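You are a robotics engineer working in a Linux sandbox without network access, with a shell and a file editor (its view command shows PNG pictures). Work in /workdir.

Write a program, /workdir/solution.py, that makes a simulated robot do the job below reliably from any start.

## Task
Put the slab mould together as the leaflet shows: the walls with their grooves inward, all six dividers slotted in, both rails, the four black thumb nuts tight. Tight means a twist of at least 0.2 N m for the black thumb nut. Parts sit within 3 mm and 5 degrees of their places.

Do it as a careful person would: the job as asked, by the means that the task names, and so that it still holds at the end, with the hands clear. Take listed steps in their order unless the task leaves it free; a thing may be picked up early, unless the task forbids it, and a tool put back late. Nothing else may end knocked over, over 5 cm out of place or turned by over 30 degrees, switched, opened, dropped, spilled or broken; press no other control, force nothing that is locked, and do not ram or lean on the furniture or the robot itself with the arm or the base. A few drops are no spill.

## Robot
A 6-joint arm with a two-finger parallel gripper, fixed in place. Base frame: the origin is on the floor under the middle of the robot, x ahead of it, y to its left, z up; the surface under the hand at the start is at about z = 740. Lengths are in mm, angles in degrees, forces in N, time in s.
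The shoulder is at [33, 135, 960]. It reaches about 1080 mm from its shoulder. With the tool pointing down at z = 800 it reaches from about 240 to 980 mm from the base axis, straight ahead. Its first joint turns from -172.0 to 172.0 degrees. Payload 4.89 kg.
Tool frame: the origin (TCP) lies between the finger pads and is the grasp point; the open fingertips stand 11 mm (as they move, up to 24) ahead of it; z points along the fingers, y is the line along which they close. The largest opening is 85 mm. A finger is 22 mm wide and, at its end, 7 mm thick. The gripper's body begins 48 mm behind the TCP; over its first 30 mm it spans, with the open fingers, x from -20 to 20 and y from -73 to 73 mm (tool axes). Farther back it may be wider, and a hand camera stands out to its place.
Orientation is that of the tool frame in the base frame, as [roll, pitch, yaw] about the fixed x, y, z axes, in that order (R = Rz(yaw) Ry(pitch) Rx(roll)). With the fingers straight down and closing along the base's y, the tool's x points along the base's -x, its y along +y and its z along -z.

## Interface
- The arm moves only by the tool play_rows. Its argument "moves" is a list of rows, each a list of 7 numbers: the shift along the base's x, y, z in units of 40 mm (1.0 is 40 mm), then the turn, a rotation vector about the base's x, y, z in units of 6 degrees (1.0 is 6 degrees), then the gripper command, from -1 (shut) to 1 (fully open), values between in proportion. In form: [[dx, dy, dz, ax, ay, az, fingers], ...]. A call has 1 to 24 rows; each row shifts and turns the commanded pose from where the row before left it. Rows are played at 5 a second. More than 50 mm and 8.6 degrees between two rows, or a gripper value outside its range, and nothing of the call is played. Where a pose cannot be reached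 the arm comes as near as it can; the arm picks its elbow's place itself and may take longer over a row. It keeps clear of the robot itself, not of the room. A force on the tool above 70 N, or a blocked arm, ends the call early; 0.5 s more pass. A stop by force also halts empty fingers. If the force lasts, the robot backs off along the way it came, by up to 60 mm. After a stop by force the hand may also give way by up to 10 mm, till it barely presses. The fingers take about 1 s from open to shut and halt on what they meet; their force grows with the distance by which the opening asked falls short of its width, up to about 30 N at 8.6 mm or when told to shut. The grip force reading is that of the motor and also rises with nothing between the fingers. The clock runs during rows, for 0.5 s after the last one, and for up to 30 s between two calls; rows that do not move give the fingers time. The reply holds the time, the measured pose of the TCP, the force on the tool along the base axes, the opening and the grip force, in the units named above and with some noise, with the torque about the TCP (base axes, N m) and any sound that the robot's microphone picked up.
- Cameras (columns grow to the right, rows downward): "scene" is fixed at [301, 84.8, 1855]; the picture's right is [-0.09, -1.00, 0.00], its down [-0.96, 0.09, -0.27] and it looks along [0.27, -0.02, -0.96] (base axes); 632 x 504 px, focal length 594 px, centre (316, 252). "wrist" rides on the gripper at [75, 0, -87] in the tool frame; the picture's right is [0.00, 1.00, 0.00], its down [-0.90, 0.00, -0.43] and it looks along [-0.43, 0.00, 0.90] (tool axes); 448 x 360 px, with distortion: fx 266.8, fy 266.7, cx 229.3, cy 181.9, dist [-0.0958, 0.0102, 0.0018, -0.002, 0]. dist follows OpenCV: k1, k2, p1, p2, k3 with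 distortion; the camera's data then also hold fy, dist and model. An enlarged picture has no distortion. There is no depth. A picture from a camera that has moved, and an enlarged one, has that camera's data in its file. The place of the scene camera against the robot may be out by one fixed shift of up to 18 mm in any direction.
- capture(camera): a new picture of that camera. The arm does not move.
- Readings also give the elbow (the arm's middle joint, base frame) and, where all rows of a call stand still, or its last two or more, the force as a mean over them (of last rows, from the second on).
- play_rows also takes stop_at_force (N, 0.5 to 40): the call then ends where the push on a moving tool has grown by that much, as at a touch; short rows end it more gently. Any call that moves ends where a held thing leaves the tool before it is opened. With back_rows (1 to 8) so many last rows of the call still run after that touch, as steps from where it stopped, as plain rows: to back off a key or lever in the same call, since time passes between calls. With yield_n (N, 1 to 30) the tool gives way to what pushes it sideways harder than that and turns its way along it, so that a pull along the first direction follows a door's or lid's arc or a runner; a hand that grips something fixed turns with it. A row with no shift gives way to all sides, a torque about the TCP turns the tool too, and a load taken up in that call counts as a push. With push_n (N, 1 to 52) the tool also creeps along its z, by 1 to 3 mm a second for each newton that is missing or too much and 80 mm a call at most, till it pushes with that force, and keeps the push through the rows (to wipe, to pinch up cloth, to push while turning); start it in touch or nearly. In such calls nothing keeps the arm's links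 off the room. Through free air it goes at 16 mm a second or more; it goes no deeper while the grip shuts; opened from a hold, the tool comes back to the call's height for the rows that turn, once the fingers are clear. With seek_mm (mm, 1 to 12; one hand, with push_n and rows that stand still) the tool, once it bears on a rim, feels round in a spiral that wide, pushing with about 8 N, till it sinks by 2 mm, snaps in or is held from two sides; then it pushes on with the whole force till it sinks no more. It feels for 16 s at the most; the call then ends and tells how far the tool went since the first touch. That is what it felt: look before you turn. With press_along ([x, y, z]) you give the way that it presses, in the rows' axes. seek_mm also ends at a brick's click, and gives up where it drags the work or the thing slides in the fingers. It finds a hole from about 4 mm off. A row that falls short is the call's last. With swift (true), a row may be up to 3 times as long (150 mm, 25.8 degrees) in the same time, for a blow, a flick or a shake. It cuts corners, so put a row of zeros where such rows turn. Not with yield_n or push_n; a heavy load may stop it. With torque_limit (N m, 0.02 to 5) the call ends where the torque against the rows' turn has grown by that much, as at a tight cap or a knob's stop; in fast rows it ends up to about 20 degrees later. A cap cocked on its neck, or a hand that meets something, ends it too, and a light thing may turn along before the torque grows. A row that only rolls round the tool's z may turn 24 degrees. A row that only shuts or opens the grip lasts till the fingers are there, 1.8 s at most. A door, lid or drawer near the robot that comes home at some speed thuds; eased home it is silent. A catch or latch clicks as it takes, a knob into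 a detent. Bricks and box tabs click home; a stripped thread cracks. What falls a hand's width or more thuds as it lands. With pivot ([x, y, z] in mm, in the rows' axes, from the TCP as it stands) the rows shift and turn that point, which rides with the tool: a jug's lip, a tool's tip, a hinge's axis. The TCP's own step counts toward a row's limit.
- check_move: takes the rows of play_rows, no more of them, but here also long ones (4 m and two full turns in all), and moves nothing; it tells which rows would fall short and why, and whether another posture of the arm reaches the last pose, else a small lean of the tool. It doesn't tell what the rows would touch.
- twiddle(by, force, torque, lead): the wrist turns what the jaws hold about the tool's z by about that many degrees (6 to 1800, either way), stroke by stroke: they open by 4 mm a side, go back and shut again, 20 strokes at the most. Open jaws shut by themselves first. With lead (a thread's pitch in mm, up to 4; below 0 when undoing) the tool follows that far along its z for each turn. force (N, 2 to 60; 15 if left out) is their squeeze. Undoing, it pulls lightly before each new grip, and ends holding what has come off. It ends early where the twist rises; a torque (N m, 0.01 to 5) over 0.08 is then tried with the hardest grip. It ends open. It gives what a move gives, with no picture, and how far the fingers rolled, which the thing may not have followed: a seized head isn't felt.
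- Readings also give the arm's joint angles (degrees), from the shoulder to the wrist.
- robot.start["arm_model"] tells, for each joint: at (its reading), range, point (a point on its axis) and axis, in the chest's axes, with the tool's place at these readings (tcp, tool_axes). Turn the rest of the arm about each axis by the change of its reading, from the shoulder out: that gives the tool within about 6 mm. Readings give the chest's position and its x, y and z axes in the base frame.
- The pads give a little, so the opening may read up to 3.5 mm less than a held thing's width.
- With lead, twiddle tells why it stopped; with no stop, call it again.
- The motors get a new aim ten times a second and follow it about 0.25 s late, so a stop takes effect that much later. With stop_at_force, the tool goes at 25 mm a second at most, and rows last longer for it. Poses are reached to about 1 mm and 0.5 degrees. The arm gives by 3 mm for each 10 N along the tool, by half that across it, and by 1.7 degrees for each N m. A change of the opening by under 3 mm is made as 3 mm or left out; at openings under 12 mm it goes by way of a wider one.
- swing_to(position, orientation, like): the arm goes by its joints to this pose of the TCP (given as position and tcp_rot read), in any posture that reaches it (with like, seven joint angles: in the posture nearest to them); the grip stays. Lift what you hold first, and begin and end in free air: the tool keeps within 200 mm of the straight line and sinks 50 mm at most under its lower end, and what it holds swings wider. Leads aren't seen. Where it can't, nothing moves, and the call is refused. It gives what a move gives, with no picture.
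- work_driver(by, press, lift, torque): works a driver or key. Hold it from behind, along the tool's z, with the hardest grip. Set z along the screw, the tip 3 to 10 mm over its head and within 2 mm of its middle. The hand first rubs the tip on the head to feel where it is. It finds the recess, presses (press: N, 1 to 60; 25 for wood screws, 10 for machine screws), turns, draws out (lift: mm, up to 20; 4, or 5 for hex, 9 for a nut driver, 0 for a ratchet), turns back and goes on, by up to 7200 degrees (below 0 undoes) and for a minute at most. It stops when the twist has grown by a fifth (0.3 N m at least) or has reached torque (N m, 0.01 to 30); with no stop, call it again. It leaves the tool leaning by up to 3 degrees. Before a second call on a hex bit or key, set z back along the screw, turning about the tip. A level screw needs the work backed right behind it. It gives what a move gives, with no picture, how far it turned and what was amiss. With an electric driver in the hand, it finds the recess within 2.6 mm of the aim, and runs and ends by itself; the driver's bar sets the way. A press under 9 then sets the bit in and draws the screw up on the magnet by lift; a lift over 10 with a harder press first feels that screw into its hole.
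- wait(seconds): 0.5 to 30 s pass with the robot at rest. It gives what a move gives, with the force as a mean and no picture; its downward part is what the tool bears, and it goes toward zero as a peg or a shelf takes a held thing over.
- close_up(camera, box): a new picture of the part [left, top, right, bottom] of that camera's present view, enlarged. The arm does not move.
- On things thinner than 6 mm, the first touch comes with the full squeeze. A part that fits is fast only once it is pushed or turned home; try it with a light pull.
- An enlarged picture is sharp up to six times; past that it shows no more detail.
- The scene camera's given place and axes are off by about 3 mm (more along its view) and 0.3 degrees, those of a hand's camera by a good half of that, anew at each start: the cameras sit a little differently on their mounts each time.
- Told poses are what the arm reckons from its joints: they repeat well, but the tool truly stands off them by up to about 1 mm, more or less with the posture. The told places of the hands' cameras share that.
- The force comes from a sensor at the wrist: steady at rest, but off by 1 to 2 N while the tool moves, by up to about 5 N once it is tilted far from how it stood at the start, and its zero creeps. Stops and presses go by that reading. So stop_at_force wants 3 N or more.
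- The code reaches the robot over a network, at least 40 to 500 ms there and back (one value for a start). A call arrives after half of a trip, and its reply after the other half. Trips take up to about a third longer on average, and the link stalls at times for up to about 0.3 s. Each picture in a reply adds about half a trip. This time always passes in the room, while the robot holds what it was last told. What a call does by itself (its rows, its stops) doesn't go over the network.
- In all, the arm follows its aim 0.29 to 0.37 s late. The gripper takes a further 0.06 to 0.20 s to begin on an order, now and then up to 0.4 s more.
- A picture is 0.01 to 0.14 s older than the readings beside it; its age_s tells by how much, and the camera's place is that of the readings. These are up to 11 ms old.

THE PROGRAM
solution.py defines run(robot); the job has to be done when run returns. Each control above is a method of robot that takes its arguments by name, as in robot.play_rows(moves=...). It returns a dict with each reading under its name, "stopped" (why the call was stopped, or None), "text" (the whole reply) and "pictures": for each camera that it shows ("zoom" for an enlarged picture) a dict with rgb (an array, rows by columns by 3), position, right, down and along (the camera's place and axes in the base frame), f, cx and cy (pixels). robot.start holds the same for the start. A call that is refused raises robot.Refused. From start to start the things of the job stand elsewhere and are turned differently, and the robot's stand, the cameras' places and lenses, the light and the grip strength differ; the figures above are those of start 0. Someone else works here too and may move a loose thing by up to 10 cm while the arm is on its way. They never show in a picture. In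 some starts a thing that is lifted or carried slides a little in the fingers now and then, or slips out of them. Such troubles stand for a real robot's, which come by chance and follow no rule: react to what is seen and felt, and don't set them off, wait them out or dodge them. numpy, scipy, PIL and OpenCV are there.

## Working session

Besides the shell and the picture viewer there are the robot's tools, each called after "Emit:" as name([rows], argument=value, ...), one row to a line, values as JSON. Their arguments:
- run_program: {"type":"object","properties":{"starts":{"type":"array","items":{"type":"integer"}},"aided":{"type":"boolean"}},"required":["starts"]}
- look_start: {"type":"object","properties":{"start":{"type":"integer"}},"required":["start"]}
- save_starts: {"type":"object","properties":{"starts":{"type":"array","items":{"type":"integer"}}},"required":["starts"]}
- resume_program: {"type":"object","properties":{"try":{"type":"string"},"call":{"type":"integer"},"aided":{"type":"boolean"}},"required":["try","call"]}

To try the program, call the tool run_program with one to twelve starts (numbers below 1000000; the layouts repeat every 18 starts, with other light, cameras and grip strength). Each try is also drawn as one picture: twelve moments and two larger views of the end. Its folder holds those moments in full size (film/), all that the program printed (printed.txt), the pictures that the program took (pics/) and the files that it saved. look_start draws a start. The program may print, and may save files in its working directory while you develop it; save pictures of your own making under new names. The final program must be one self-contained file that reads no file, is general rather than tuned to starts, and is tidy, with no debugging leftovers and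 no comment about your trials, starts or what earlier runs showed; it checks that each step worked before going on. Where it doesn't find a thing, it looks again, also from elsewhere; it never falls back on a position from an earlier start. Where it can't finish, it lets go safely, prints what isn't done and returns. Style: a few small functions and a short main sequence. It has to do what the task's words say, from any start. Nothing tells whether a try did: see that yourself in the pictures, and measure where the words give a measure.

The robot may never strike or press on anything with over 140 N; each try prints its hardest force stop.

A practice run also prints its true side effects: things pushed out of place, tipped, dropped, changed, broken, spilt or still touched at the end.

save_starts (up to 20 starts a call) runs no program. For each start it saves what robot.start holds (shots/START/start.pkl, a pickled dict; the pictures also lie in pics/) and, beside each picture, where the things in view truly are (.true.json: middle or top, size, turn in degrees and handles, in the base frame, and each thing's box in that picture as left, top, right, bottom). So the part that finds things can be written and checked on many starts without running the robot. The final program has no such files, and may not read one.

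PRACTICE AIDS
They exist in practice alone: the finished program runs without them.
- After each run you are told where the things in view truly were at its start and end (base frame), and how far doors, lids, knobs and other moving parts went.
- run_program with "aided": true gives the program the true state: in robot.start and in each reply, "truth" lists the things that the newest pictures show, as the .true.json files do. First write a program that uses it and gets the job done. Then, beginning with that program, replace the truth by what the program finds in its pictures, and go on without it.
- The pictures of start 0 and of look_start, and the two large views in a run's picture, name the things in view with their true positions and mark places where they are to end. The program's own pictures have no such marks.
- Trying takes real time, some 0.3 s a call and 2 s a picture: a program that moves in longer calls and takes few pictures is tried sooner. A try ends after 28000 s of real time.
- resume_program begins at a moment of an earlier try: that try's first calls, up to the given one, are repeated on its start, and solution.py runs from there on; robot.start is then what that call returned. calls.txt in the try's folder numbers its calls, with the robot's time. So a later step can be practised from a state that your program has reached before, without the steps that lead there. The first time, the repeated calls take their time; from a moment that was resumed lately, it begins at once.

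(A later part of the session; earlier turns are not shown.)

Emit:
run_program(starts=[160,162,163,167,169,171,174,178,179,173,61,65], aided=true)

```text
start 160: the program ran to its end; ended at 2442 s after 1093 calls; force stops 0; side effects: none; picture: runs/037_start160/film.png
truly, at the start (base frame, mm): slab mould base middle [616.0, -276.0, 784.0], turned -166.0 degrees; long wall middle [512.0, -34.0, 762.0], turned -172.0 degrees; end wall middle [831.0, -488.0, 762.0], turned 86.0 degrees; long divider middle [734.0, -552.0, 769.0], turned -91.0 degrees; clamp rail middle [701.0, 69.0, 756.0], turned -91.0 degrees; long wall middle [964.0, 125.0, 762.0], turned 95.0 degrees; end wall middle [892.0, -552.0, 762.0], turned -90.0 degrees; long divider middle [768.0, -552.0, 769.0], turned -91.0 degrees; clamp rail middle [755.0, 69.0, 756.0], turned -91.0 degrees; cross divider middle [598.0, -550.0, 769.0], turned -91.0 degrees; cross divider middle [632.0, -550.0, 769.0], turned -91.0 degrees; cross divider middle [666.0, -551.0, 769.0], turned -91.0 degrees; cross divider middle [700.0, -551.0, 769.0], turned -91.0 degrees; black thumb nut middle [610.0, 185.0, 748.0], turned -94.0 degrees; black thumb nut middle [754.0, -87.0, 748.0], turned 129.0 degrees; black thumb nut middle [823.0, -146.0, 748.0], turned 2.0 degrees
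truly, at the end (base frame, mm): slab mould base middle [615.0, -275.0, 784.0], turned -166.0 degrees; long wall middle [592.0, -187.0, 782.0], turned 14.0 degrees; end wall middle [727.0, -247.0, 782.0], turned -76.0 degrees; long divider middle [608.0, -250.0, 782.0], turned 14.0 degrees; clamp rail middle [727.0, -246.0, 809.0], turned -76.0 degrees; long wall middle [638.0, -364.0, 782.0], turned -166.0 degrees; end wall middle [502.0, -305.0, 782.0], turned 105.0 degrees; long divider middle [622.0, -302.0, 782.0], turned 15.0 degrees; clamp rail middle [502.0, -304.0, 809.0], turned -76.0 degrees; cross divider middle [637.0, -271.0, 782.0], turned -75.0 degrees; cross divider middle [594.0, -282.0, 782.0], turned -75.0 degrees; cross divider middle [679.0, -260.0, 782.0], turned -75.0 degrees; cross divider middle [551.0, -293.0, 782.0], turned -75.0 degrees; black thumb nut middle [750.0, -337.0, 822.0], turned -177.0 degrees; black thumb nut middle [479.0, -214.0, 822.0], turned -10.0 degrees; black thumb nut middle [526.0, -395.0, 822.0], turned -83.0 degrees
The mould is together and its nuts are tight.

start 162: the program ran to its end; ended at 2258 s after 1088 calls; force stops 0; side effects: none; picture: runs/037_start162/film.png
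truly, at the start (base frame, mm): slab mould base middle [625.0, 45.0, 784.0], turned 91.0 degrees; long wall middle [472.0, 322.0, 762.0], turned -90.0 degrees; end wall middle [741.0, -273.0, 762.0], turned -69.0 degrees; long divider middle [614.0, -294.0, 769.0], turned -103.0 degrees; clamp rail middle [711.0, 315.0, 756.0], turned -75.0 degrees; long wall middle [587.0, 364.0, 762.0], turned 83.0 degrees; end wall middle [910.0, -232.0, 762.0], turned -50.0 degrees; long divider middle [648.0, -301.0, 769.0], turned -103.0 degrees; clamp rail middle [763.0, 329.0, 756.0], turned -75.0 degrees; cross divider middle [482.0, -264.0, 769.0], turned -103.0 degrees; cross divider middle [515.0, -271.0, 769.0], turned -103.0 degrees; cross divider middle [548.0, -279.0, 769.0], turned -103.0 degrees; cross divider middle [581.0, -286.0, 769.0], turned -103.0 degrees; black thumb nut middle [849.0, 459.0, 748.0], turned -30.0 degrees; black thumb nut middle [813.0, 533.0, 748.0], turned 155.0 degrees; black thumb nut middle [845.0, 287.0, 748.0], turned 120.0 degrees
truly, at the end (base frame, mm): slab mould base middle [623.0, 46.0, 784.0], turned 91.0 degrees; long wall middle [714.0, 46.0, 782.0], turned -89.0 degrees; end wall middle [623.0, 161.0, 782.0], turned 1.0 degrees; long divider middle [651.0, 45.0, 782.0], turned 90.0 degrees; clamp rail middle [622.0, 162.0, 809.0], turned -179.0 degrees; long wall middle [533.0, 45.0, 782.0], turned 91.0 degrees; end wall middle [625.0, -70.0, 782.0], turned -180.0 degrees; long divider middle [597.0, 45.0, 782.0], turned -90.0 degrees; clamp rail middle [624.0, -71.0, 809.0], turned -179.0 degrees; cross divider middle [624.0, -21.0, 782.0], turned 1.0 degrees; cross divider middle [623.0, 112.0, 782.0], turned 1.0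 degrees; cross divider middle [624.0, 67.0, 782.0], turned 1.0 degrees; cross divider middle [624.0, 23.0, 782.0], turned 1.0 degrees; black thumb nut middle [531.0, -71.0, 822.0], turned 109.0 degrees; black thumb nut middle [716.0, 163.0, 822.0], turned -37.0 degrees; black thumb nut middle [718.0, -69.0, 822.0], turned 52.0 degrees
The mould is together and its nuts are tight.

start 163: the program ran to its end; ended at 3359 s after 1428 calls; force stops 0; side effects: none; picture: runs/037_start163/film.png
truly, at the start (base frame, mm): slab mould base middle [602.0, -30.0, 784.0], turned -87.0 degrees; long wall middle [411.0, 308.0, 762.0], turned 62.0 degrees; end wall middle [772.0, -288.0, 762.0], turned -81.0 degrees; long divider middle [655.0, -320.0, 769.0], turned -89.0 degrees; clamp rail middle [681.0, 280.0, 756.0], turned -78.0 degrees; long wall middle [569.0, 300.0, 762.0], turned 91.0 degrees; end wall middle [878.0, -322.0, 762.0], turned -80.0 degrees; long divider middle [689.0, -320.0, 769.0], turned -89.0 degrees; clamp rail middle [734.0, 291.0, 756.0], turned -78.0 degrees; cross divider middle [519.0, -322.0, 769.0], turned -89.0 degrees; cross divider middle [553.0, -321.0, 769.0], turned -89.0 degrees; cross divider middle [587.0, -321.0, 769.0], turned -89.0 degrees; cross divider middle [621.0, -321.0, 769.0], turned -89.0 degrees; black thumb nut middle [774.0, 492.0, 748.0], turned 95.0 degrees; black thumb nut middle [830.0, 270.0, 748.0], turned -161.0 degrees; black thumb nut middle [783.0, 55.0, 748.0], turned -3.0 degrees
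truly, at the end (base frame, mm): slab mould base middle [601.0, -30.0, 784.0], turned -87.0 degrees; long wall middle [692.0, -25.0, 782.0], turned -87.0 degrees; end wall middle [594.0, 86.0, 782.0], turned 3.0 degrees; long divider middle [574.0, -32.0, 782.0], turned -86.0 degrees; clamp rail middle [594.0, 86.0, 809.0], turned -177.0 degrees; long wall middle [509.0, -35.0, 782.0], turned 93.0 degrees; end wall middle [608.0, -146.0, 782.0], turned -177.0 degrees; long divider middle [628.0, -29.0, 782.0], turned -86.0 degrees; clamp rail middle [608.0, -145.0, 809.0], turned -176.0 degrees; cross divider middle [605.0, -96.0, 782.0], turned 3.0 degrees; cross divider middle [596.0, 36.0, 782.0], turned 3.0 degrees; cross divider middle [602.0, -52.0, 782.0], turned 3.0 degrees; cross divider middle [600.0, -8.0, 782.0], turned 3.0 degrees; black thumb nut middle [687.0, 91.0, 822.0], turned 33.0 degrees; black thumb nut middle [701.0, -140.0, 822.0], turned 140.0 degrees; black thumb nut middle [500.0, 80.0, 822.0], turned 19.0 degrees
The mould is together and its nuts are tight.

start 167: the program ran to its end; ended at 4222 s after 1815 calls; force stops 0; side effects: none; picture: runs/037_start167/film.png
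truly, at the start (base frame, mm): slab mould base middle [649.0, -155.0, 784.0], turned -174.0 degrees; long wall middle [403.0, 28.0, 762.0], turned -109.0 degrees; end wall middle [769.0, -422.0, 762.0], turned -92.0 degrees; long divider middle [649.0, -460.0, 769.0], turned -105.0 degrees; clamp rail middle [683.0, 141.0, 756.0], turned -85.0 degrees; long wall middle [607.0, 171.0, 762.0], turned 89.0 degrees; end wall middle [891.0, -502.0, 762.0], turned -14.0 degrees; long divider middle [681.0, -469.0, 769.0], turned -105.0 degrees; clamp rail middle [737.0, 146.0, 756.0], turned -85.0 degrees; cross divider middle [517.0, -425.0, 769.0], turned -105.0 degrees; cross divider middle [550.0, -434.0, 769.0], turned -105.0 degrees; cross divider middle [583.0, -443.0, 769.0], turned -105.0 degrees; cross divider middle [616.0, -452.0, 769.0], turned -105.0 degrees; black thumb nut middle [753.0, 373.0, 748.0], turned -121.0 degrees; black thumb nut middle [835.0, 131.0, 748.0], turned -172.0 degrees; black thumb nut middle [505.0, 20.0, 748.0], turned 146.0 degrees
truly, at the end (base frame, mm): slab mould base middle [649.0, -155.0, 784.0], turned -174.0 degrees; long wall middle [640.0, -65.0, 782.0], turned 6.0 degrees; end wall middle [765.0, -144.0, 782.0], turned -84.0 degrees; long divider middle [647.0, -129.0, 782.0], turned 6.0 degrees; clamp rail middle [763.0, -144.0, 809.0], turned -84.0 degrees; long wall middle [659.0, -246.0, 782.0], turned -174.0 degrees; end wall middle [534.0, -168.0, 782.0], turned 96.0 degrees; long divider middle [653.0, -183.0, 782.0], turned 6.0 degrees; clamp rail middle [534.0, -168.0, 809.0], turned -84.0 degrees; cross divider middle [584.0, -163.0, 782.0], turned -84.0 degrees; cross divider middle [628.0, -159.0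, 782.0], turned -84.0 degrees; cross divider middle [671.0, -154.0, 782.0], turned -84.0 degrees; cross divider middle [715.0, -150.0, 782.0], turned -84.0 degrees; black thumb nut middle [753.0, 373.0, 748.0], turned -121.0 degrees; black thumb nut middle [835.0, 131.0, 748.0], turned -172.0 degrees; black thumb nut middle [529.0, -181.0, 822.0], turned 135.0 degrees
Stopped: the thumb nut will not go into its place. Not in place: thumb nut, thumb nut, thumb nut, thumb nut.

start 169: the program ran to its end; ended at 3749 s after 1622 calls; force stops 0; side effects: none; picture: runs/037_start169/film.png
truly, at the start (base frame, mm): slab mould base middle [561.0, -196.0, 784.0], turned 3.0 degrees; long wall middle [639.0, 129.0, 762.0], turned -81.0 degrees; end wall middle [803.0, -496.0, 762.0], turned -59.0 degrees; long divider middle [642.0, -449.0, 769.0], turned -63.0 degrees; clamp rail middle [751.0, 143.0, 756.0], turned -75.0 degrees; long wall middle [448.0, 99.0, 762.0], turned 88.0 degrees; end wall middle [813.0, -249.0, 762.0], turned -108.0 degrees; long divider middle [672.0, -433.0, 769.0], turned -63.0 degrees; clamp rail middle [803.0, 157.0, 756.0], turned -75.0 degrees; cross divider middle [521.0, -511.0, 769.0], turned -63.0 degrees; cross divider middle [551.0, -495.0, 769.0], turned -63.0 degrees; cross divider middle [581.0, -480.0, 769.0], turned -63.0 degrees; cross divider middle [611.0, -464.0, 769.0], turned -63.0 degrees; black thumb nut middle [813.0, -128.0, 748.0], turned 178.0 degrees; black thumb nut middle [888.0, -20.0, 748.0], turned 11.0 degrees; black thumb nut middle [885.0, -219.0, 748.0], turned -140.0 degrees
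truly, at the end (base frame, mm): slab mould base middle [564.0, -193.0, 784.0], turned 1.0 degrees; long wall middle [566.0, -284.0, 782.0], turned -179.0 degrees; long divider middle [565.0, -221.0, 782.0], turned 1.0 degrees; clamp rail middle [681.0, -191.0, 809.0], turned -89.0 degrees; long wall middle [562.0, -102.0, 782.0], turned 1.0 degrees; end wall middle [681.0, -192.0, 782.0], turned -89.0 degrees; clamp rail middle [448.0, -196.0, 809.0], turned -89.0 degrees; cross divider middle [499.0, -195.0, 782.0], turned -90.0 degrees; cross divider middle [542.0, -194.0, 782.0], turned -90.0 degrees; cross divider middle [586.0, -194.0, 782.0], turned -90.0 degrees; black thumb nut middle [888.0, -20.0, 748.0], turned 11.0 degrees; black thumb nut middle [885.0, -219.0, 748.0], turned -140.0 degrees; black thumb nut middle [889.0, -115.0, 748.0], turned -128.0 degrees; slab mould leaflet middle [1030.0, -176.0, 873.0], turned -91.0 degrees; rail rest middle [777.0, 150.0, 746.0], turned -75.0 degrees
Stopped: a thumb nut is nowhere to be seen. Not in place: thumb nut, thumb nut, thumb nut, thumb nut.

start 171: the program ran to its end; ended at 2463 s after 1191 calls; force stops 0; side effects: none; picture: runs/037_start171/film.png
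truly, at the start (base frame, mm): slab mould base middle [537.0, -104.0, 784.0], turned -91.0 degrees; long wall middle [355.0, 279.0, 762.0], turned -127.0 degrees; end wall middle [674.0, -416.0, 762.0], turned -104.0 degrees; long divider middle [528.0, -404.0, 769.0], turned -108.0 degrees; clamp rail middle [620.0, 166.0, 756.0], turned -90.0 degrees; long wall middle [530.0, 225.0, 762.0], turned 104.0 degrees; end wall middle [830.0, -409.0, 762.0], turned -163.0 degrees; long divider middle [561.0, -414.0, 769.0], turned -108.0 degrees; clamp rail middle [674.0, 166.0, 756.0], turned -90.0 degrees; cross divider middle [399.0, -360.0, 769.0], turned -108.0 degrees; cross divider middle [432.0, -371.0, 769.0], turned -108.0 degrees; cross divider middle [464.0, -382.0, 769.0], turned -108.0 degrees; cross divider middle [496.0, -393.0, 769.0], turned -108.0 degrees; black thumb nut middle [863.0, 288.0, 748.0], turned -70.0 degrees; black thumb nut middle [626.0, 400.0, 748.0], turned -51.0 degrees; black thumb nut middle [790.0, 204.0, 748.0], turned 153.0 degrees
truly, at the end (base frame, mm): slab mould base middle [536.0, -104.0, 784.0], turned -91.0 degrees; long wall middle [627.0, -106.0, 782.0], turned -91.0 degrees; end wall middle [538.0, 12.0, 782.0], turned -1.0 degrees; long divider middle [509.0, -103.0, 782.0], turned -91.0 degrees; clamp rail middle [539.0, 12.0, 809.0], turned -1.0 degrees; long wall middle [445.0, -102.0, 782.0], turned 89.0 degrees; long divider middle [563.0, -104.0, 782.0], turned 89.0 degrees; clamp rail middle [534.0, -220.0, 809.0], turned 179.0 degrees; cross divider middle [536.0, -125.0, 782.0], turned -1.0 degrees; cross divider middle [536.0, -170.0, 782.0], turned -1.0 degrees; cross divider middle [537.0, -82.0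, 782.0], turned -1.0 degrees; cross divider middle [537.0, -38.0, 782.0], turned -1.0 degrees; black thumb nut middle [440.0, -218.0, 822.0], turned -164.0 degrees; black thumb nut middle [632.0, 10.0, 822.0], turned -126.0 degrees; black thumb nut middle [445.0, 14.0, 822.0], turned 22.0 degrees; black thumb nut middle [627.0, -222.0, 822.0], turned -25.0 degrees
The mould is together and its nuts are tight.

start 174: the program ran to its end; ended at 2655 s after 1179 calls; force stops 0; side effects: none; picture: runs/037_start174/film.png
truly, at the start (base frame, mm): slab mould base middle [620.0, -81.0, 784.0], turned -6.0 degrees; long wall middle [470.0, 286.0, 762.0], turned -107.0 degrees; end wall middle [772.0, -374.0, 762.0], turned -70.0 degrees; long divider middle [653.0, -350.0, 769.0], turned -73.0 degrees; clamp rail middle [716.0, 250.0, 756.0], turned -90.0 degrees; long wall middle [600.0, 213.0, 762.0], turned -86.0 degrees; end wall middle [886.0, -381.0, 762.0], turned 71.0 degrees; long divider middle [685.0, -340.0, 769.0], turned -73.0 degrees; clamp rail middle [770.0, 250.0, 756.0], turned -90.0 degrees; cross divider middle [522.0, -389.0, 769.0], turned -73.0 degrees; cross divider middle [555.0, -379.0, 769.0], turned -73.0 degrees; cross divider middle [588.0, -369.0, 769.0], turned -73.0 degrees; cross divider middle [620.0, -360.0, 769.0], turned -73.0 degrees; black thumb nut middle [724.0, 85.0, 748.0], turned 26.0 degrees; black thumb nut middle [793.0, 425.0, 748.0], turned 72.0 degrees; black thumb nut middle [673.0, 411.0, 748.0], turned -6.0 degrees
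truly, at the end (base frame, mm): slab mould base middle [617.0, -82.0, 784.0], turned -5.0 degrees; long wall middle [625.0, 10.0, 782.0], turned -5.0 degrees; end wall middle [501.0, -71.0, 782.0], turned 85.0 degrees; long divider middle [615.0, -109.0, 782.0], turned -5.0 degrees; clamp rail middle [502.0, -73.0, 809.0], turned 85.0 degrees; long wall middle [610.0, -173.0, 782.0], turned 175.0 degrees; end wall middle [734.0, -92.0, 782.0], turned -95.0 degrees; long divider middle [620.0, -55.0, 782.0], turned 175.0 degrees; clamp rail middle [733.0, -91.0, 809.0], turned 85.0 degrees; cross divider middle [683.0, -88.0, 782.0], turned -95.0 degrees; cross divider middle [552.0, -77.0, 782.0], turned -95.0 degrees; cross divider middle [640.0, -85.0, 782.0], turned -95.0 degrees; cross divider middle [596.0, -80.0, 782.0], turned -95.0 degrees; black thumb nut middle [741.0, 2.0, 822.0], turned -73.0 degrees; black thumb nut middle [510.0, 21.0, 822.0], turned -3.0 degrees; black thumb nut middle [725.0, -184.0, 822.0], turned -116.0 degrees
The mould is together and its nuts are tight.

start 178: the program ran to its end; ended at 1689 s after 837 calls; force stops 0; side effects: none; picture: runs/037_start178/film.png
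truly, at the start (base frame, mm): slab mould base middle [616.0, -276.0, 784.0], turned -166.0 degrees; long wall middle [512.0, -34.0, 762.0], turned -172.0 degrees; end wall middle [831.0, -488.0, 762.0], turned 86.0 degrees; long divider middle [734.0, -552.0, 769.0], turned -91.0 degrees; clamp rail middle [701.0, 69.0, 756.0], turned -91.0 degrees; long wall middle [964.0, 125.0, 762.0], turned 95.0 degrees; end wall middle [892.0, -552.0, 762.0], turned -90.0 degrees; long divider middle [768.0, -552.0, 769.0], turned -91.0 degrees; clamp rail middle [755.0, 69.0, 756.0], turned -91.0 degrees; cross divider middle [598.0, -550.0, 769.0], turned -91.0 degrees; cross divider middle [632.0, -550.0, 769.0], turned -91.0 degrees; cross divider middle [666.0, -551.0, 769.0], turned -91.0 degrees; cross divider middle [700.0, -551.0, 769.0], turned -91.0 degrees; black thumb nut middle [610.0, 185.0, 748.0], turned -94.0 degrees; black thumb nut middle [754.0, -87.0, 748.0], turned 129.0 degrees; black thumb nut middle [823.0, -146.0, 748.0], turned 2.0 degrees
truly, at the end (base frame, mm): slab mould base middle [615.0, -276.0, 784.0], turned -166.0 degrees; long wall middle [593.0, -188.0, 782.0], turned 14.0 degrees; end wall middle [728.0, -249.0, 782.0], turned -76.0 degrees; long divider middle [608.0, -251.0, 782.0], turned 14.0 degrees; clamp rail middle [728.0, -248.0, 809.0], turned 104.0 degrees; long wall middle [638.0, -365.0, 782.0], turned -166.0 degrees; end wall middle [503.0, -305.0, 782.0], turned 104.0 degrees; long divider middle [622.0, -303.0, 782.0], turned 14.0 degrees; clamp rail middle [503.0, -305.0, 809.0], turned 104.0 degrees; cross divider middle [637.0, -272.0, 782.0], turned -75.0 degrees; cross divider middle [594.0, -283.0, 782.0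], turned -76.0 degrees; cross divider middle [679.0, -261.0, 782.0], turned -75.0 degrees; cross divider middle [551.0, -293.0, 782.0], turned -76.0 degrees; black thumb nut middle [610.0, 185.0, 748.0], turned -94.0 degrees; black thumb nut middle [526.0, -395.0, 822.0], turned 40.0 degrees; black thumb nut middle [705.0, -157.0, 828.0], turned -11.0 degrees
Stopped: a thumb nut is nowhere to be seen. Not in place: thumb nut, thumb nut, thumb nut.

start 179: the program ran to its end; ended at 3054 s after 1329 calls; force stops 0; side effects: none; picture: runs/037_start179/film.png
truly, at the start (base frame, mm): slab mould base middle [600.0, -397.0, 784.0], turned -147.0 degrees; long wall middle [519.0, -171.0, 762.0], turned 56.0 degrees; end wall middle [455.0, -661.0, 762.0], turned -136.0 degrees; long divider middle [366.0, -601.0, 769.0], turned -139.0 degrees; clamp rail middle [842.0, -170.0, 756.0], turned -136.0 degrees; long wall middle [1070.0, -255.0, 762.0], turned 128.0 degrees; end wall middle [505.0, -723.0, 762.0], turned -126.0 degrees; long divider middle [389.0, -627.0, 769.0], turned -139.0 degrees; clamp rail middle [879.0, -209.0, 756.0], turned -136.0 degrees; cross divider middle [277.0, -498.0, 769.0], turned -139.0 degrees; cross divider middle [300.0, -524.0, 769.0], turned -139.0 degrees; cross divider middle [322.0, -549.0, 769.0], turned -139.0 degrees; cross divider middle [344.0, -575.0, 769.0], turned -139.0 degrees; black thumb nut middle [764.0, -117.0, 748.0], turned 163.0 degrees; black thumb nut middle [797.0, -75.0, 748.0], turned 0.0 degrees; black thumb nut middle [669.0, -123.0, 748.0], turned -38.0 degrees
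truly, at the end (base frame, mm): slab mould base middle [599.0, -396.0, 784.0], turned -147.0 degrees; long wall middle [550.0, -320.0, 782.0], turned 33.0 degrees; end wall middle [697.0, -334.0, 782.0], turned -57.0 degrees; long divider middle [585.0, -374.0, 782.0], turned 33.0 degrees; clamp rail middle [696.0, -333.0, 809.0], turned 123.0 degrees; long wall middle [649.0, -473.0, 782.0], turned -147.0 degrees; end wall middle [503.0, -460.0, 782.0], turned 123.0 degrees; long divider middle [614.0, -420.0, 782.0], turned 33.0 degrees; clamp rail middle [503.0, -460.0, 809.0], turned 123.0 degrees; cross divider middle [545.0, -433.0, 782.0], turned -57.0 degrees; cross divider middle [655.0, -360.0, 782.0], turned -57.0 degrees; cross divider middle [582.0, -409.0, 782.0], turned -57.0 degrees; cross divider middle [618.0, -385.0, 782.0], turned -57.0 degrees; black thumb nut middle [645.0, -254.0, 822.0], turned -19.0 degrees; black thumb nut middle [748.0, -411.0, 822.0], turned -54.0 degrees; black thumb nut middle [553.0, -538.0, 822.0], turned -120.0 degrees
The mould is together and its nuts are tight.

start 173: the program ran to its end; ended at 3821 s after 1341 calls; force stops 0; side effects: none; picture: runs/037_start173/film.png
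truly, at the start (base frame, mm): slab mould base middle [619.0, 143.0, 784.0], turned -179.0 degrees; long wall middle [416.0, 471.0, 762.0], turned -39.0 degrees; end wall middle [790.0, -137.0, 762.0], turned -92.0 degrees; long divider middle [627.0, -135.0, 769.0], turned -85.0 degrees; clamp rail middle [648.0, 475.0, 756.0], turned -78.0 degrees; long wall middle [577.0, 501.0, 762.0], turned 90.0 degrees; end wall middle [935.0, -144.0, 762.0], turned -25.0 degrees; long divider middle [660.0, -132.0, 769.0], turned -85.0 degrees; clamp rail middle [701.0, 486.0, 756.0], turned -78.0 degrees; cross divider middle [491.0, -148.0, 769.0], turned -85.0 degrees; cross divider middle [525.0, -145.0, 769.0], turned -85.0 degrees; cross divider middle [559.0, -141.0, 769.0], turned -85.0 degrees; cross divider middle [593.0, -138.0, 769.0], turned -85.0 degrees; black thumb nut middle [808.0, 574.0, 748.0], turned 69.0 degrees; black thumb nut middle [680.0, 319.0, 748.0], turned 70.0 degrees; black thumb nut middle [618.0, 312.0, 748.0], turned -9.0 degrees
truly, at the end (base frame, mm): slab mould base middle [617.0, 143.0, 784.0], turned -179.0 degrees; long wall middle [619.0, 53.0, 782.0], turned -179.0 degrees; end wall middle [734.0, 146.0, 782.0], turned -89.0 degrees; long divider middle [619.0, 116.0, 782.0], turned 1.0 degrees; clamp rail middle [734.0, 146.0, 809.0], turned 91.0 degrees; long wall middle [615.0, 235.0, 782.0], turned 1.0 degrees; end wall middle [502.0, 141.0, 782.0], turned 91.0 degrees; long divider middle [617.0, 170.0, 782.0], turned 2.0 degrees; clamp rail middle [502.0, 140.0, 809.0], turned 91.0 degrees; cross divider middle [552.0, 141.0, 782.0], turned -88.0 degrees; cross divider middle [684.0, 145.0, 782.0], turned -88.0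 degrees; cross divider middle [596.0, 143.0, 782.0], turned -88.0 degrees; cross divider middle [640.0, 144.0, 782.0], turned -88.0 degrees; black thumb nut middle [735.0, 52.0, 822.0], turned -148.0 degrees; black thumb nut middle [504.0, 47.0, 822.0], turned -23.0 degrees; black thumb nut middle [499.0, 234.0, 822.0], turned -76.0 degrees
The mould is together and its nuts are tight.

start 61: the program ran to its end; ended at 2192 s after 1046 calls; force stops 0; side effects: none; picture: runs/037_start61/film.png
truly, at the start (base frame, mm): slab mould base middle [561.0, -196.0, 784.0], turned 3.0 degrees; long wall middle [639.0, 129.0, 762.0], turned -81.0 degrees; end wall middle [803.0, -496.0, 762.0], turned -59.0 degrees; long divider middle [642.0, -449.0, 769.0], turned -63.0 degrees; clamp rail middle [751.0, 143.0, 756.0], turned -75.0 degrees; long wall middle [448.0, 99.0, 762.0], turned 88.0 degrees; end wall middle [813.0, -249.0, 762.0], turned -108.0 degrees; long divider middle [672.0, -433.0, 769.0], turned -63.0 degrees; clamp rail middle [803.0, 157.0, 756.0], turned -75.0 degrees; cross divider middle [521.0, -511.0, 769.0], turned -63.0 degrees; cross divider middle [551.0, -495.0, 769.0], turned -63.0 degrees; cross divider middle [581.0, -480.0, 769.0], turned -63.0 degrees; cross divider middle [611.0, -464.0, 769.0], turned -63.0 degrees; black thumb nut middle [813.0, -128.0, 748.0], turned 178.0 degrees; black thumb nut middle [888.0, -20.0, 748.0], turned 11.0 degrees; black thumb nut middle [885.0, -219.0, 748.0], turned -140.0 degrees
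truly, at the end (base frame, mm): slab mould base middle [560.0, -195.0, 784.0], turned 3.0 degrees; long wall middle [565.0, -286.0, 782.0], turned -177.0 degrees; end wall middle [445.0, -201.0, 782.0], turned 92.0 degrees; long divider middle [562.0, -223.0, 782.0], turned 3.0 degrees; clamp rail middle [676.0, -190.0, 809.0], turned -87.0 degrees; long wall middle [557.0, -104.0, 782.0], turned 3.0 degrees; end wall middle [676.0, -190.0, 782.0], turned -87.0 degrees; long divider middle [560.0, -169.0, 782.0], turned 3.0 degrees; clamp rail middle [445.0, -201.0, 809.0], turned -87.0 degrees; cross divider middle [495.0, -199.0, 782.0], turned -88.0 degrees; cross divider middle [627.0, -193.0, 782.0], turned -88.0 degrees; cross divider middle [538.0, -196.0, 782.0], turned -88.0 degrees; cross divider middle [582.0, -195.0, 782.0], turned -88.0 degrees; black thumb nut middle [449.0, -294.0, 822.0], turned 158.0 degrees; black thumb nut middle [681.0, -283.0, 822.0], turned -54.0 degrees; black thumb nut middle [672.0, -96.0, 822.0], turned -177.0 degrees
The mould is together and its nuts are tight.

start 65: the program ran to its end; ended at 4176 s after 1744 calls; force stops 0; side effects: none; picture: runs/037_start65/film.png
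truly, at the start (base frame, mm): slab mould base middle [619.0, 144.0, 784.0], turned -179.0 degrees; long wall middle [416.0, 471.0, 762.0], turned -39.0 degrees; end wall middle [790.0, -137.0, 762.0], turned -92.0 degrees; long divider middle [627.0, -135.0, 769.0], turned -85.0 degrees; clamp rail middle [648.0, 475.0, 756.0], turned -78.0 degrees; long wall middle [577.0, 501.0, 762.0], turned 90.0 degrees; end wall middle [936.0, -144.0, 762.0], turned -25.0 degrees; long divider middle [660.0, -132.0, 769.0], turned -85.0 degrees; clamp rail middle [701.0, 486.0, 756.0], turned -78.0 degrees; cross divider middle [491.0, -148.0, 769.0], turned -85.0 degrees; cross divider middle [525.0, -145.0, 769.0], turned -85.0 degrees; cross divider middle [559.0, -141.0, 769.0], turned -85.0 degrees; cross divider middle [593.0, -138.0, 769.0], turned -85.0 degrees; black thumb nut middle [808.0, 575.0, 748.0], turned 69.0 degrees; black thumb nut middle [680.0, 319.0, 748.0], turned 70.0 degrees; black thumb nut middle [618.0, 312.0, 748.0], turned -9.0 degrees
truly, at the end (base frame, mm): slab mould base middle [620.0, 118.0, 784.0], turned 173.0 degrees; long wall middle [609.0, 28.0, 782.0], turned 173.0 degrees; end wall middle [735.0, 104.0, 782.0], turned -97.0 degrees; long divider middle [617.0, 92.0, 782.0], turned -7.0 degrees; clamp rail middle [735.0, 104.0, 809.0], turned -97.0 degrees; long wall middle [631.0, 209.0, 782.0], turned -7.0 degrees; end wall middle [505.0, 133.0, 782.0], turned -97.0 degrees; long divider middle [623.0, 145.0, 782.0], turned -7.0 degrees; clamp rail middle [505.0, 133.0, 809.0], turned -97.0 degrees; cross divider middle [554.0, 127.0, 782.0], turned 83.0 degrees; cross divider middle [685.0, 111.0, 782.0], turned 83.0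 degrees; cross divider middle [598.0, 121.0, 782.0], turned 83.0 degrees; cross divider middle [641.0, 116.0, 782.0], turned 83.0 degrees; black thumb nut middle [723.0, 11.0, 822.0], turned 65.0 degrees; black thumb nut middle [516.0, 226.0, 822.0], turned -120.0 degrees; black thumb nut middle [747.0, 196.0, 822.0], turned 63.0 degrees
The mould is together and its nuts are tight.
```

```bash
cd /workdir; for s in 167 169 178; do echo "=== $s"; awk '/step thumb/{f=1} f' runs/037_start$s/log.txt | grep -v "settle\|mould \|seen\|closed\|truth \[\]" | cut -c1-120 | head -48; done
```

```text
=== 167
step thumb nut 1065.5
  grip 6.2 0.0 25.0 True 0 [ 0.  0. 10.]
  loose [-0.07 -0.12 -0.02  0.03 -0.01  0.  ] [0.93] 1
  grip 6.1 0.0 25.0 True 0 [ 0.  0. 10.]
  DROP [ 543. -260.  905.] [116.  94. 145.]
thumb nut: injected
  hunt 0 [ 529.1 -180.1  822.4] 33 0.0 [0, 0, 0, 0] True
  hunt 0 [ 703.5 -294.   831.5] 57 0.14 [1, 1, 1, 1] False
  hunt 1 [ 814.2 -118.4  749.1] 44 0.64 [1, 1, 1, 1] True
  truth [([529, -181, 822], 0, [122, 14, 63])]
  grip 0.0 36.3 25.0 False 14 [10.  9. 10.]
thumb nut: the fingers met something
  hunt 0 [ 805.3 -103.6  765.4] 42 0.65 [1, 1, 1, 1] True
  truth [([529, -181, 822], 0, [122, 14, 63])]
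  grip 0.0 38.1 25.0 False 14 [6. 5. 9.]
thumb nut: the fingers met something
  hunt 0 [ 814.  -109.5  751.1] 43 0.7 [1, 1, 1, 1] True
  truth [([529, -181, 822], 0, [122, 14, 63])]
  drag [ 814. -110.  751.] [-14.  99.   0.] [  0.4   0.1 -37.5] [-0.2, -1.8, 1.7] None
  hunt 0 [813.6 -91.1 749.7] 42 0.7 [1, 1, 1, 1] True
  truth [([529, -181, 822], 0, [122, 14, 63])]
  grip 3.6 29.0 25.0 False 14 [  9. -14.   9.]
thumb nut: the fingers missed the thumb nut
  hunt 0 [ 816.6 -130.5  749.6] 38 0.66 [1, 1, 1, 1] True
  truth [([529, -181, 822], 0, [122, 14, 63])]
  grip 6.9 30.1 25.0 False 14 [  4. -15.  10.]
thumb nut: the fingers missed the thumb nut
  hunt 0 [ 816.  -107.8  748.9] 41 0.69 [1, 1, 1, 1] True
  truth [([529, -181, 822], 0, [122, 14, 63])]
  grip 8.2 35.6 25.0 False 14 [  0. -17.   9.]
thumb nut: the fingers missed the thumb nut
  hunt 0 [ 818.3 -141.9  749.2] 44 0.61 [1, 1, 1, 1] True
  truth [([529, -181, 822], 0, [122, 14, 63])]
  grip 0.0 61.7 25.0 False 14 [-7.  5.  9.]
thumb nut: the fingers met something
  hunt 0 [ 818.2 -143.6  748.6] 43 0.66 [1, 1, 1, 1] True
  truth [([529, -181, 822], 0, [122, 14, 63])]
  drag [ 818. -144.  749.] [ -4. 100.   0.] [  0.7   0.2 -34.9] [-0.9, -1.3, 1.6] None
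  hunt 0 [ 818.8 -103.   748.7] 44 0.69 [1, 1, 1, 1] True
  truth [([529, -181, 822], 0, [122, 14, 63])]
  grip 0.0 69.3 25.0 False 14 [ 3. -8.  9.]
thumb nut: the fingers met something
  hunt 0 [ 819.1 -135.6  748.8] 40 0.68 [1, 1, 1, 1] True
  truth [([529, -181, 822], 0, [122, 14, 63])]
  grip 3.1 58.3 25.0 False 14 [-7.  0. 10.]
thumb nut: the fingers missed the thumb nut
  hunt 0 [ 819.1 -134.7  749.5] 43 0.6 [1, 1, 1, 1] True
  truth [([529, -181, 822], 0, [122, 14, 63])]
=== 169
step thumb nut 1239.3
  grip 6.2 0.0 25.0 True 0 [ 0.  0. 10.]
  loose [ 0.78  2.44 -0.    0.    0.   -0.  ] [0.04] 1
thumb nut: the thumb nut is not as it was
  hunt 0 [ 872.7 -139.7  747.9] 11 0.69 [1, 1, 1, 1] True
  truth [([875, -137, 748], 0, [-315, -47, -11])]
  grip 6.2 0.1 25.0 True 0 [ 0.  0. 10.]
  loose [ 1.13 -2.18 -0.01 -0.01  0.    0.  ] [0.78] 1
  grip 6.1 0.1 25.0 True 0 [ 0.  0. 10.]
  DROP [ 863. -148.  905.] [-303.  -36.  146.]
thumb nut: injected
  hunt 0 [ 917.  -164.9  749.1] 169 1.5 [1, 1, 1, 1] True
  truth [([918, -165, 748], 180, [-357, -17, -11])]
  grip 5.5 51.9 25.0 False 42 [ -1.   4. -27.]
  HARD stopped in row 11: the arm was blocked (forearm on something outside); the commanded pose is now the [909.8, -158
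thumb nut: the fingers missed the thumb nut
  hunt 0 [ 917.  -165.5  749.2] 173 1.51 [1, 1, 1, 1] True
  truth [([918, -165, 748], 180, [-357, -17, -11])]
  grip 5.4 56.8 25.0 False 42 [  2.   5. -27.]
  down 102 1.9 [ 0.5 -0.2  0.1] [607.  23. 765.]
  hunt 0 [612.1  22.1 747.7] 5 0.93 [1, 1, 1, 1] True
  truth [([613, 22, 748], 0, [-60, -215, -11])]
  grip 7.3 0.0 25.0 False 0 [-2.  0. 11.]
  down 0 2.1 [-0.3  0.6  1.4] [593.  77. 763.]
  grip 6.2 0.0 25.0 True 0 [ 0.  0. 10.]
  loose [-0.14 -0.66 -0.02 -0.02  0.    0.  ] [0.93] 1
  grip 6.1 0.0 25.0 True 0 [ 0.  0. 10.]
  DROP [411. -71. 905.] [ 150. -125.  145.]
thumb nut: injected
  hunt 0 [555.4 143.6 753.5] 91 0.81 [1, 1, 1, 1] True
  truth [([557, 144, 753], 90, [0, -338, -6])]
  grip 6.3 15.2 25.0 False 42 [  6. -13.   8.]
thumb nut: stopped in row 6: the held thing left the tool
  hunt 0 [632.8 372.4 748.5] 69 0.32 [1, 1, 1, 1] True
  hunt 0 [711.9 377.6 746. ] 85 0.27 [1, 1, 1, 1] True
  hunt 1 [1024.8   87.   790.8] 88 0.42 [1, 1] False
  hunt 1 [ 717.4 -167.1  749.9] 55 0.31 [1, 1, 1, 1] True
  hunt 2 [618.4 372.6 746.7] 73 0.32 [1, 1, 1, 1] True
  hunt 2 [660.8 372.2 746.7] 74 0.46 [1, 1, 1, 1] True
  truth [([160, 112, 54], 180, [397, -314, -706])]
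  grip 6.2 13.0 25.0 False 42 [ 5. 17.  8.]
thumb nut: the fingers missed the thumb nut
  hunt 0 [834.  370.  748.1] 60 0.58 [1, 1, 1, 1] True
  hunt 0 [795.7 369.8 748.7] 50 0.51 [1, 1, 1, 1] True
  hunt 1 [ 716.8 -186.2  750.3] 28 0.21 [1, 1, 1, 1] True
  hunt 1 [ 716.3 -222.2  747.3] 67 0.23 [1, 1, 1, 1] True
  hunt 2 [786.5 371.3 747.3] 65 0.6 [1, 1, 1, 1] True
  truth [([160, 112, 54], 180, [397, -314, -706])]
=== 178
step thumb nut 1051.9
  grip 6.2 0.0 25.0 True 0 [ 0.  0. 10.]
  loose [-0.11  0.09 -0.02  0.02  0.01  0.  ] [0.94] 1
  grip 6.1 0.0 25.0 True 0 [ 0.  0. 10.]
  held [ 0.21  0.53 -0.83 -0.    0.    0.  ] 0.96 25.5 1081.4
  held [ 0.19  0.54 -0.82 -0.    0.    0.  ] 1.0 25.5 1097.6
  lower False [ 0.16 -0.09  0.02] [-0.01 -0.02  5.06] [1.1, -0.1, 0.4] [-0.03, 0.19, 0.02]
  twiddle [  1.2  -0.1   2.3  -1.1   0.8 160. ] None 1060.0 7
  twiddle [  1.    0.1   2.6   0.8   0.2 159.9] None 1060.0 7
  twiddle [  0.9   0.4   0.5   0.3   0.1 111.5] the twist at the wrist rose to the torque asked for 82.0 3
  press True -0.2
step thumb nut 1269.4
  grip 6.2 0.0 25.0 True 0 [ 0.  0. 10.]
  loose [ 0.15  0.42 -0.02  0.03 -0.    0.  ] [0.93] 1
  grip 6.1 0.0 25.0 True 0 [ 0.  0. 10.]
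  held [ 0.3   0.74 -1.01 -0.   -0.    0.  ] 0.92 25.2 1296.7
  DROP [ 706. -157.  862.] [-116.  -94.  103.]
thumb nut: injected
  hunt 0 [ 742.  -144.6  756.2] 23 0.32 [1, 1, 1, 1] True
  hunt 0 [ 684.3 -158.8  768. ] 104 0.07 [1, 0, 0, 0] True
  hunt 1 [ 681.4 -139.4  764.2] 35 0.19 [0, 0, 0, 1] True
  hunt 1 [ 754.5 -191.9  748.2] 58 0.12 [1, 0, 0, 0] True
  hunt 2 [ 705.  -155.3  830. ] 29 0.0 [0, 0, 0, 0] True
  hunt 2 [ 615.2 -232.2  765.1] 24 0.32 [1, 1, 1, 1] True
  hunt 3 [ 703.9 -155.9  822.4] 6 0.2 [0, 0, 0, 1] True
  hunt 3 [ 597.4 -226.2  793.8] 17 0.29 [1, 1, 1, 1] True
  truth [([705, -157, 828], 0, [-115, -94, 69])]
```

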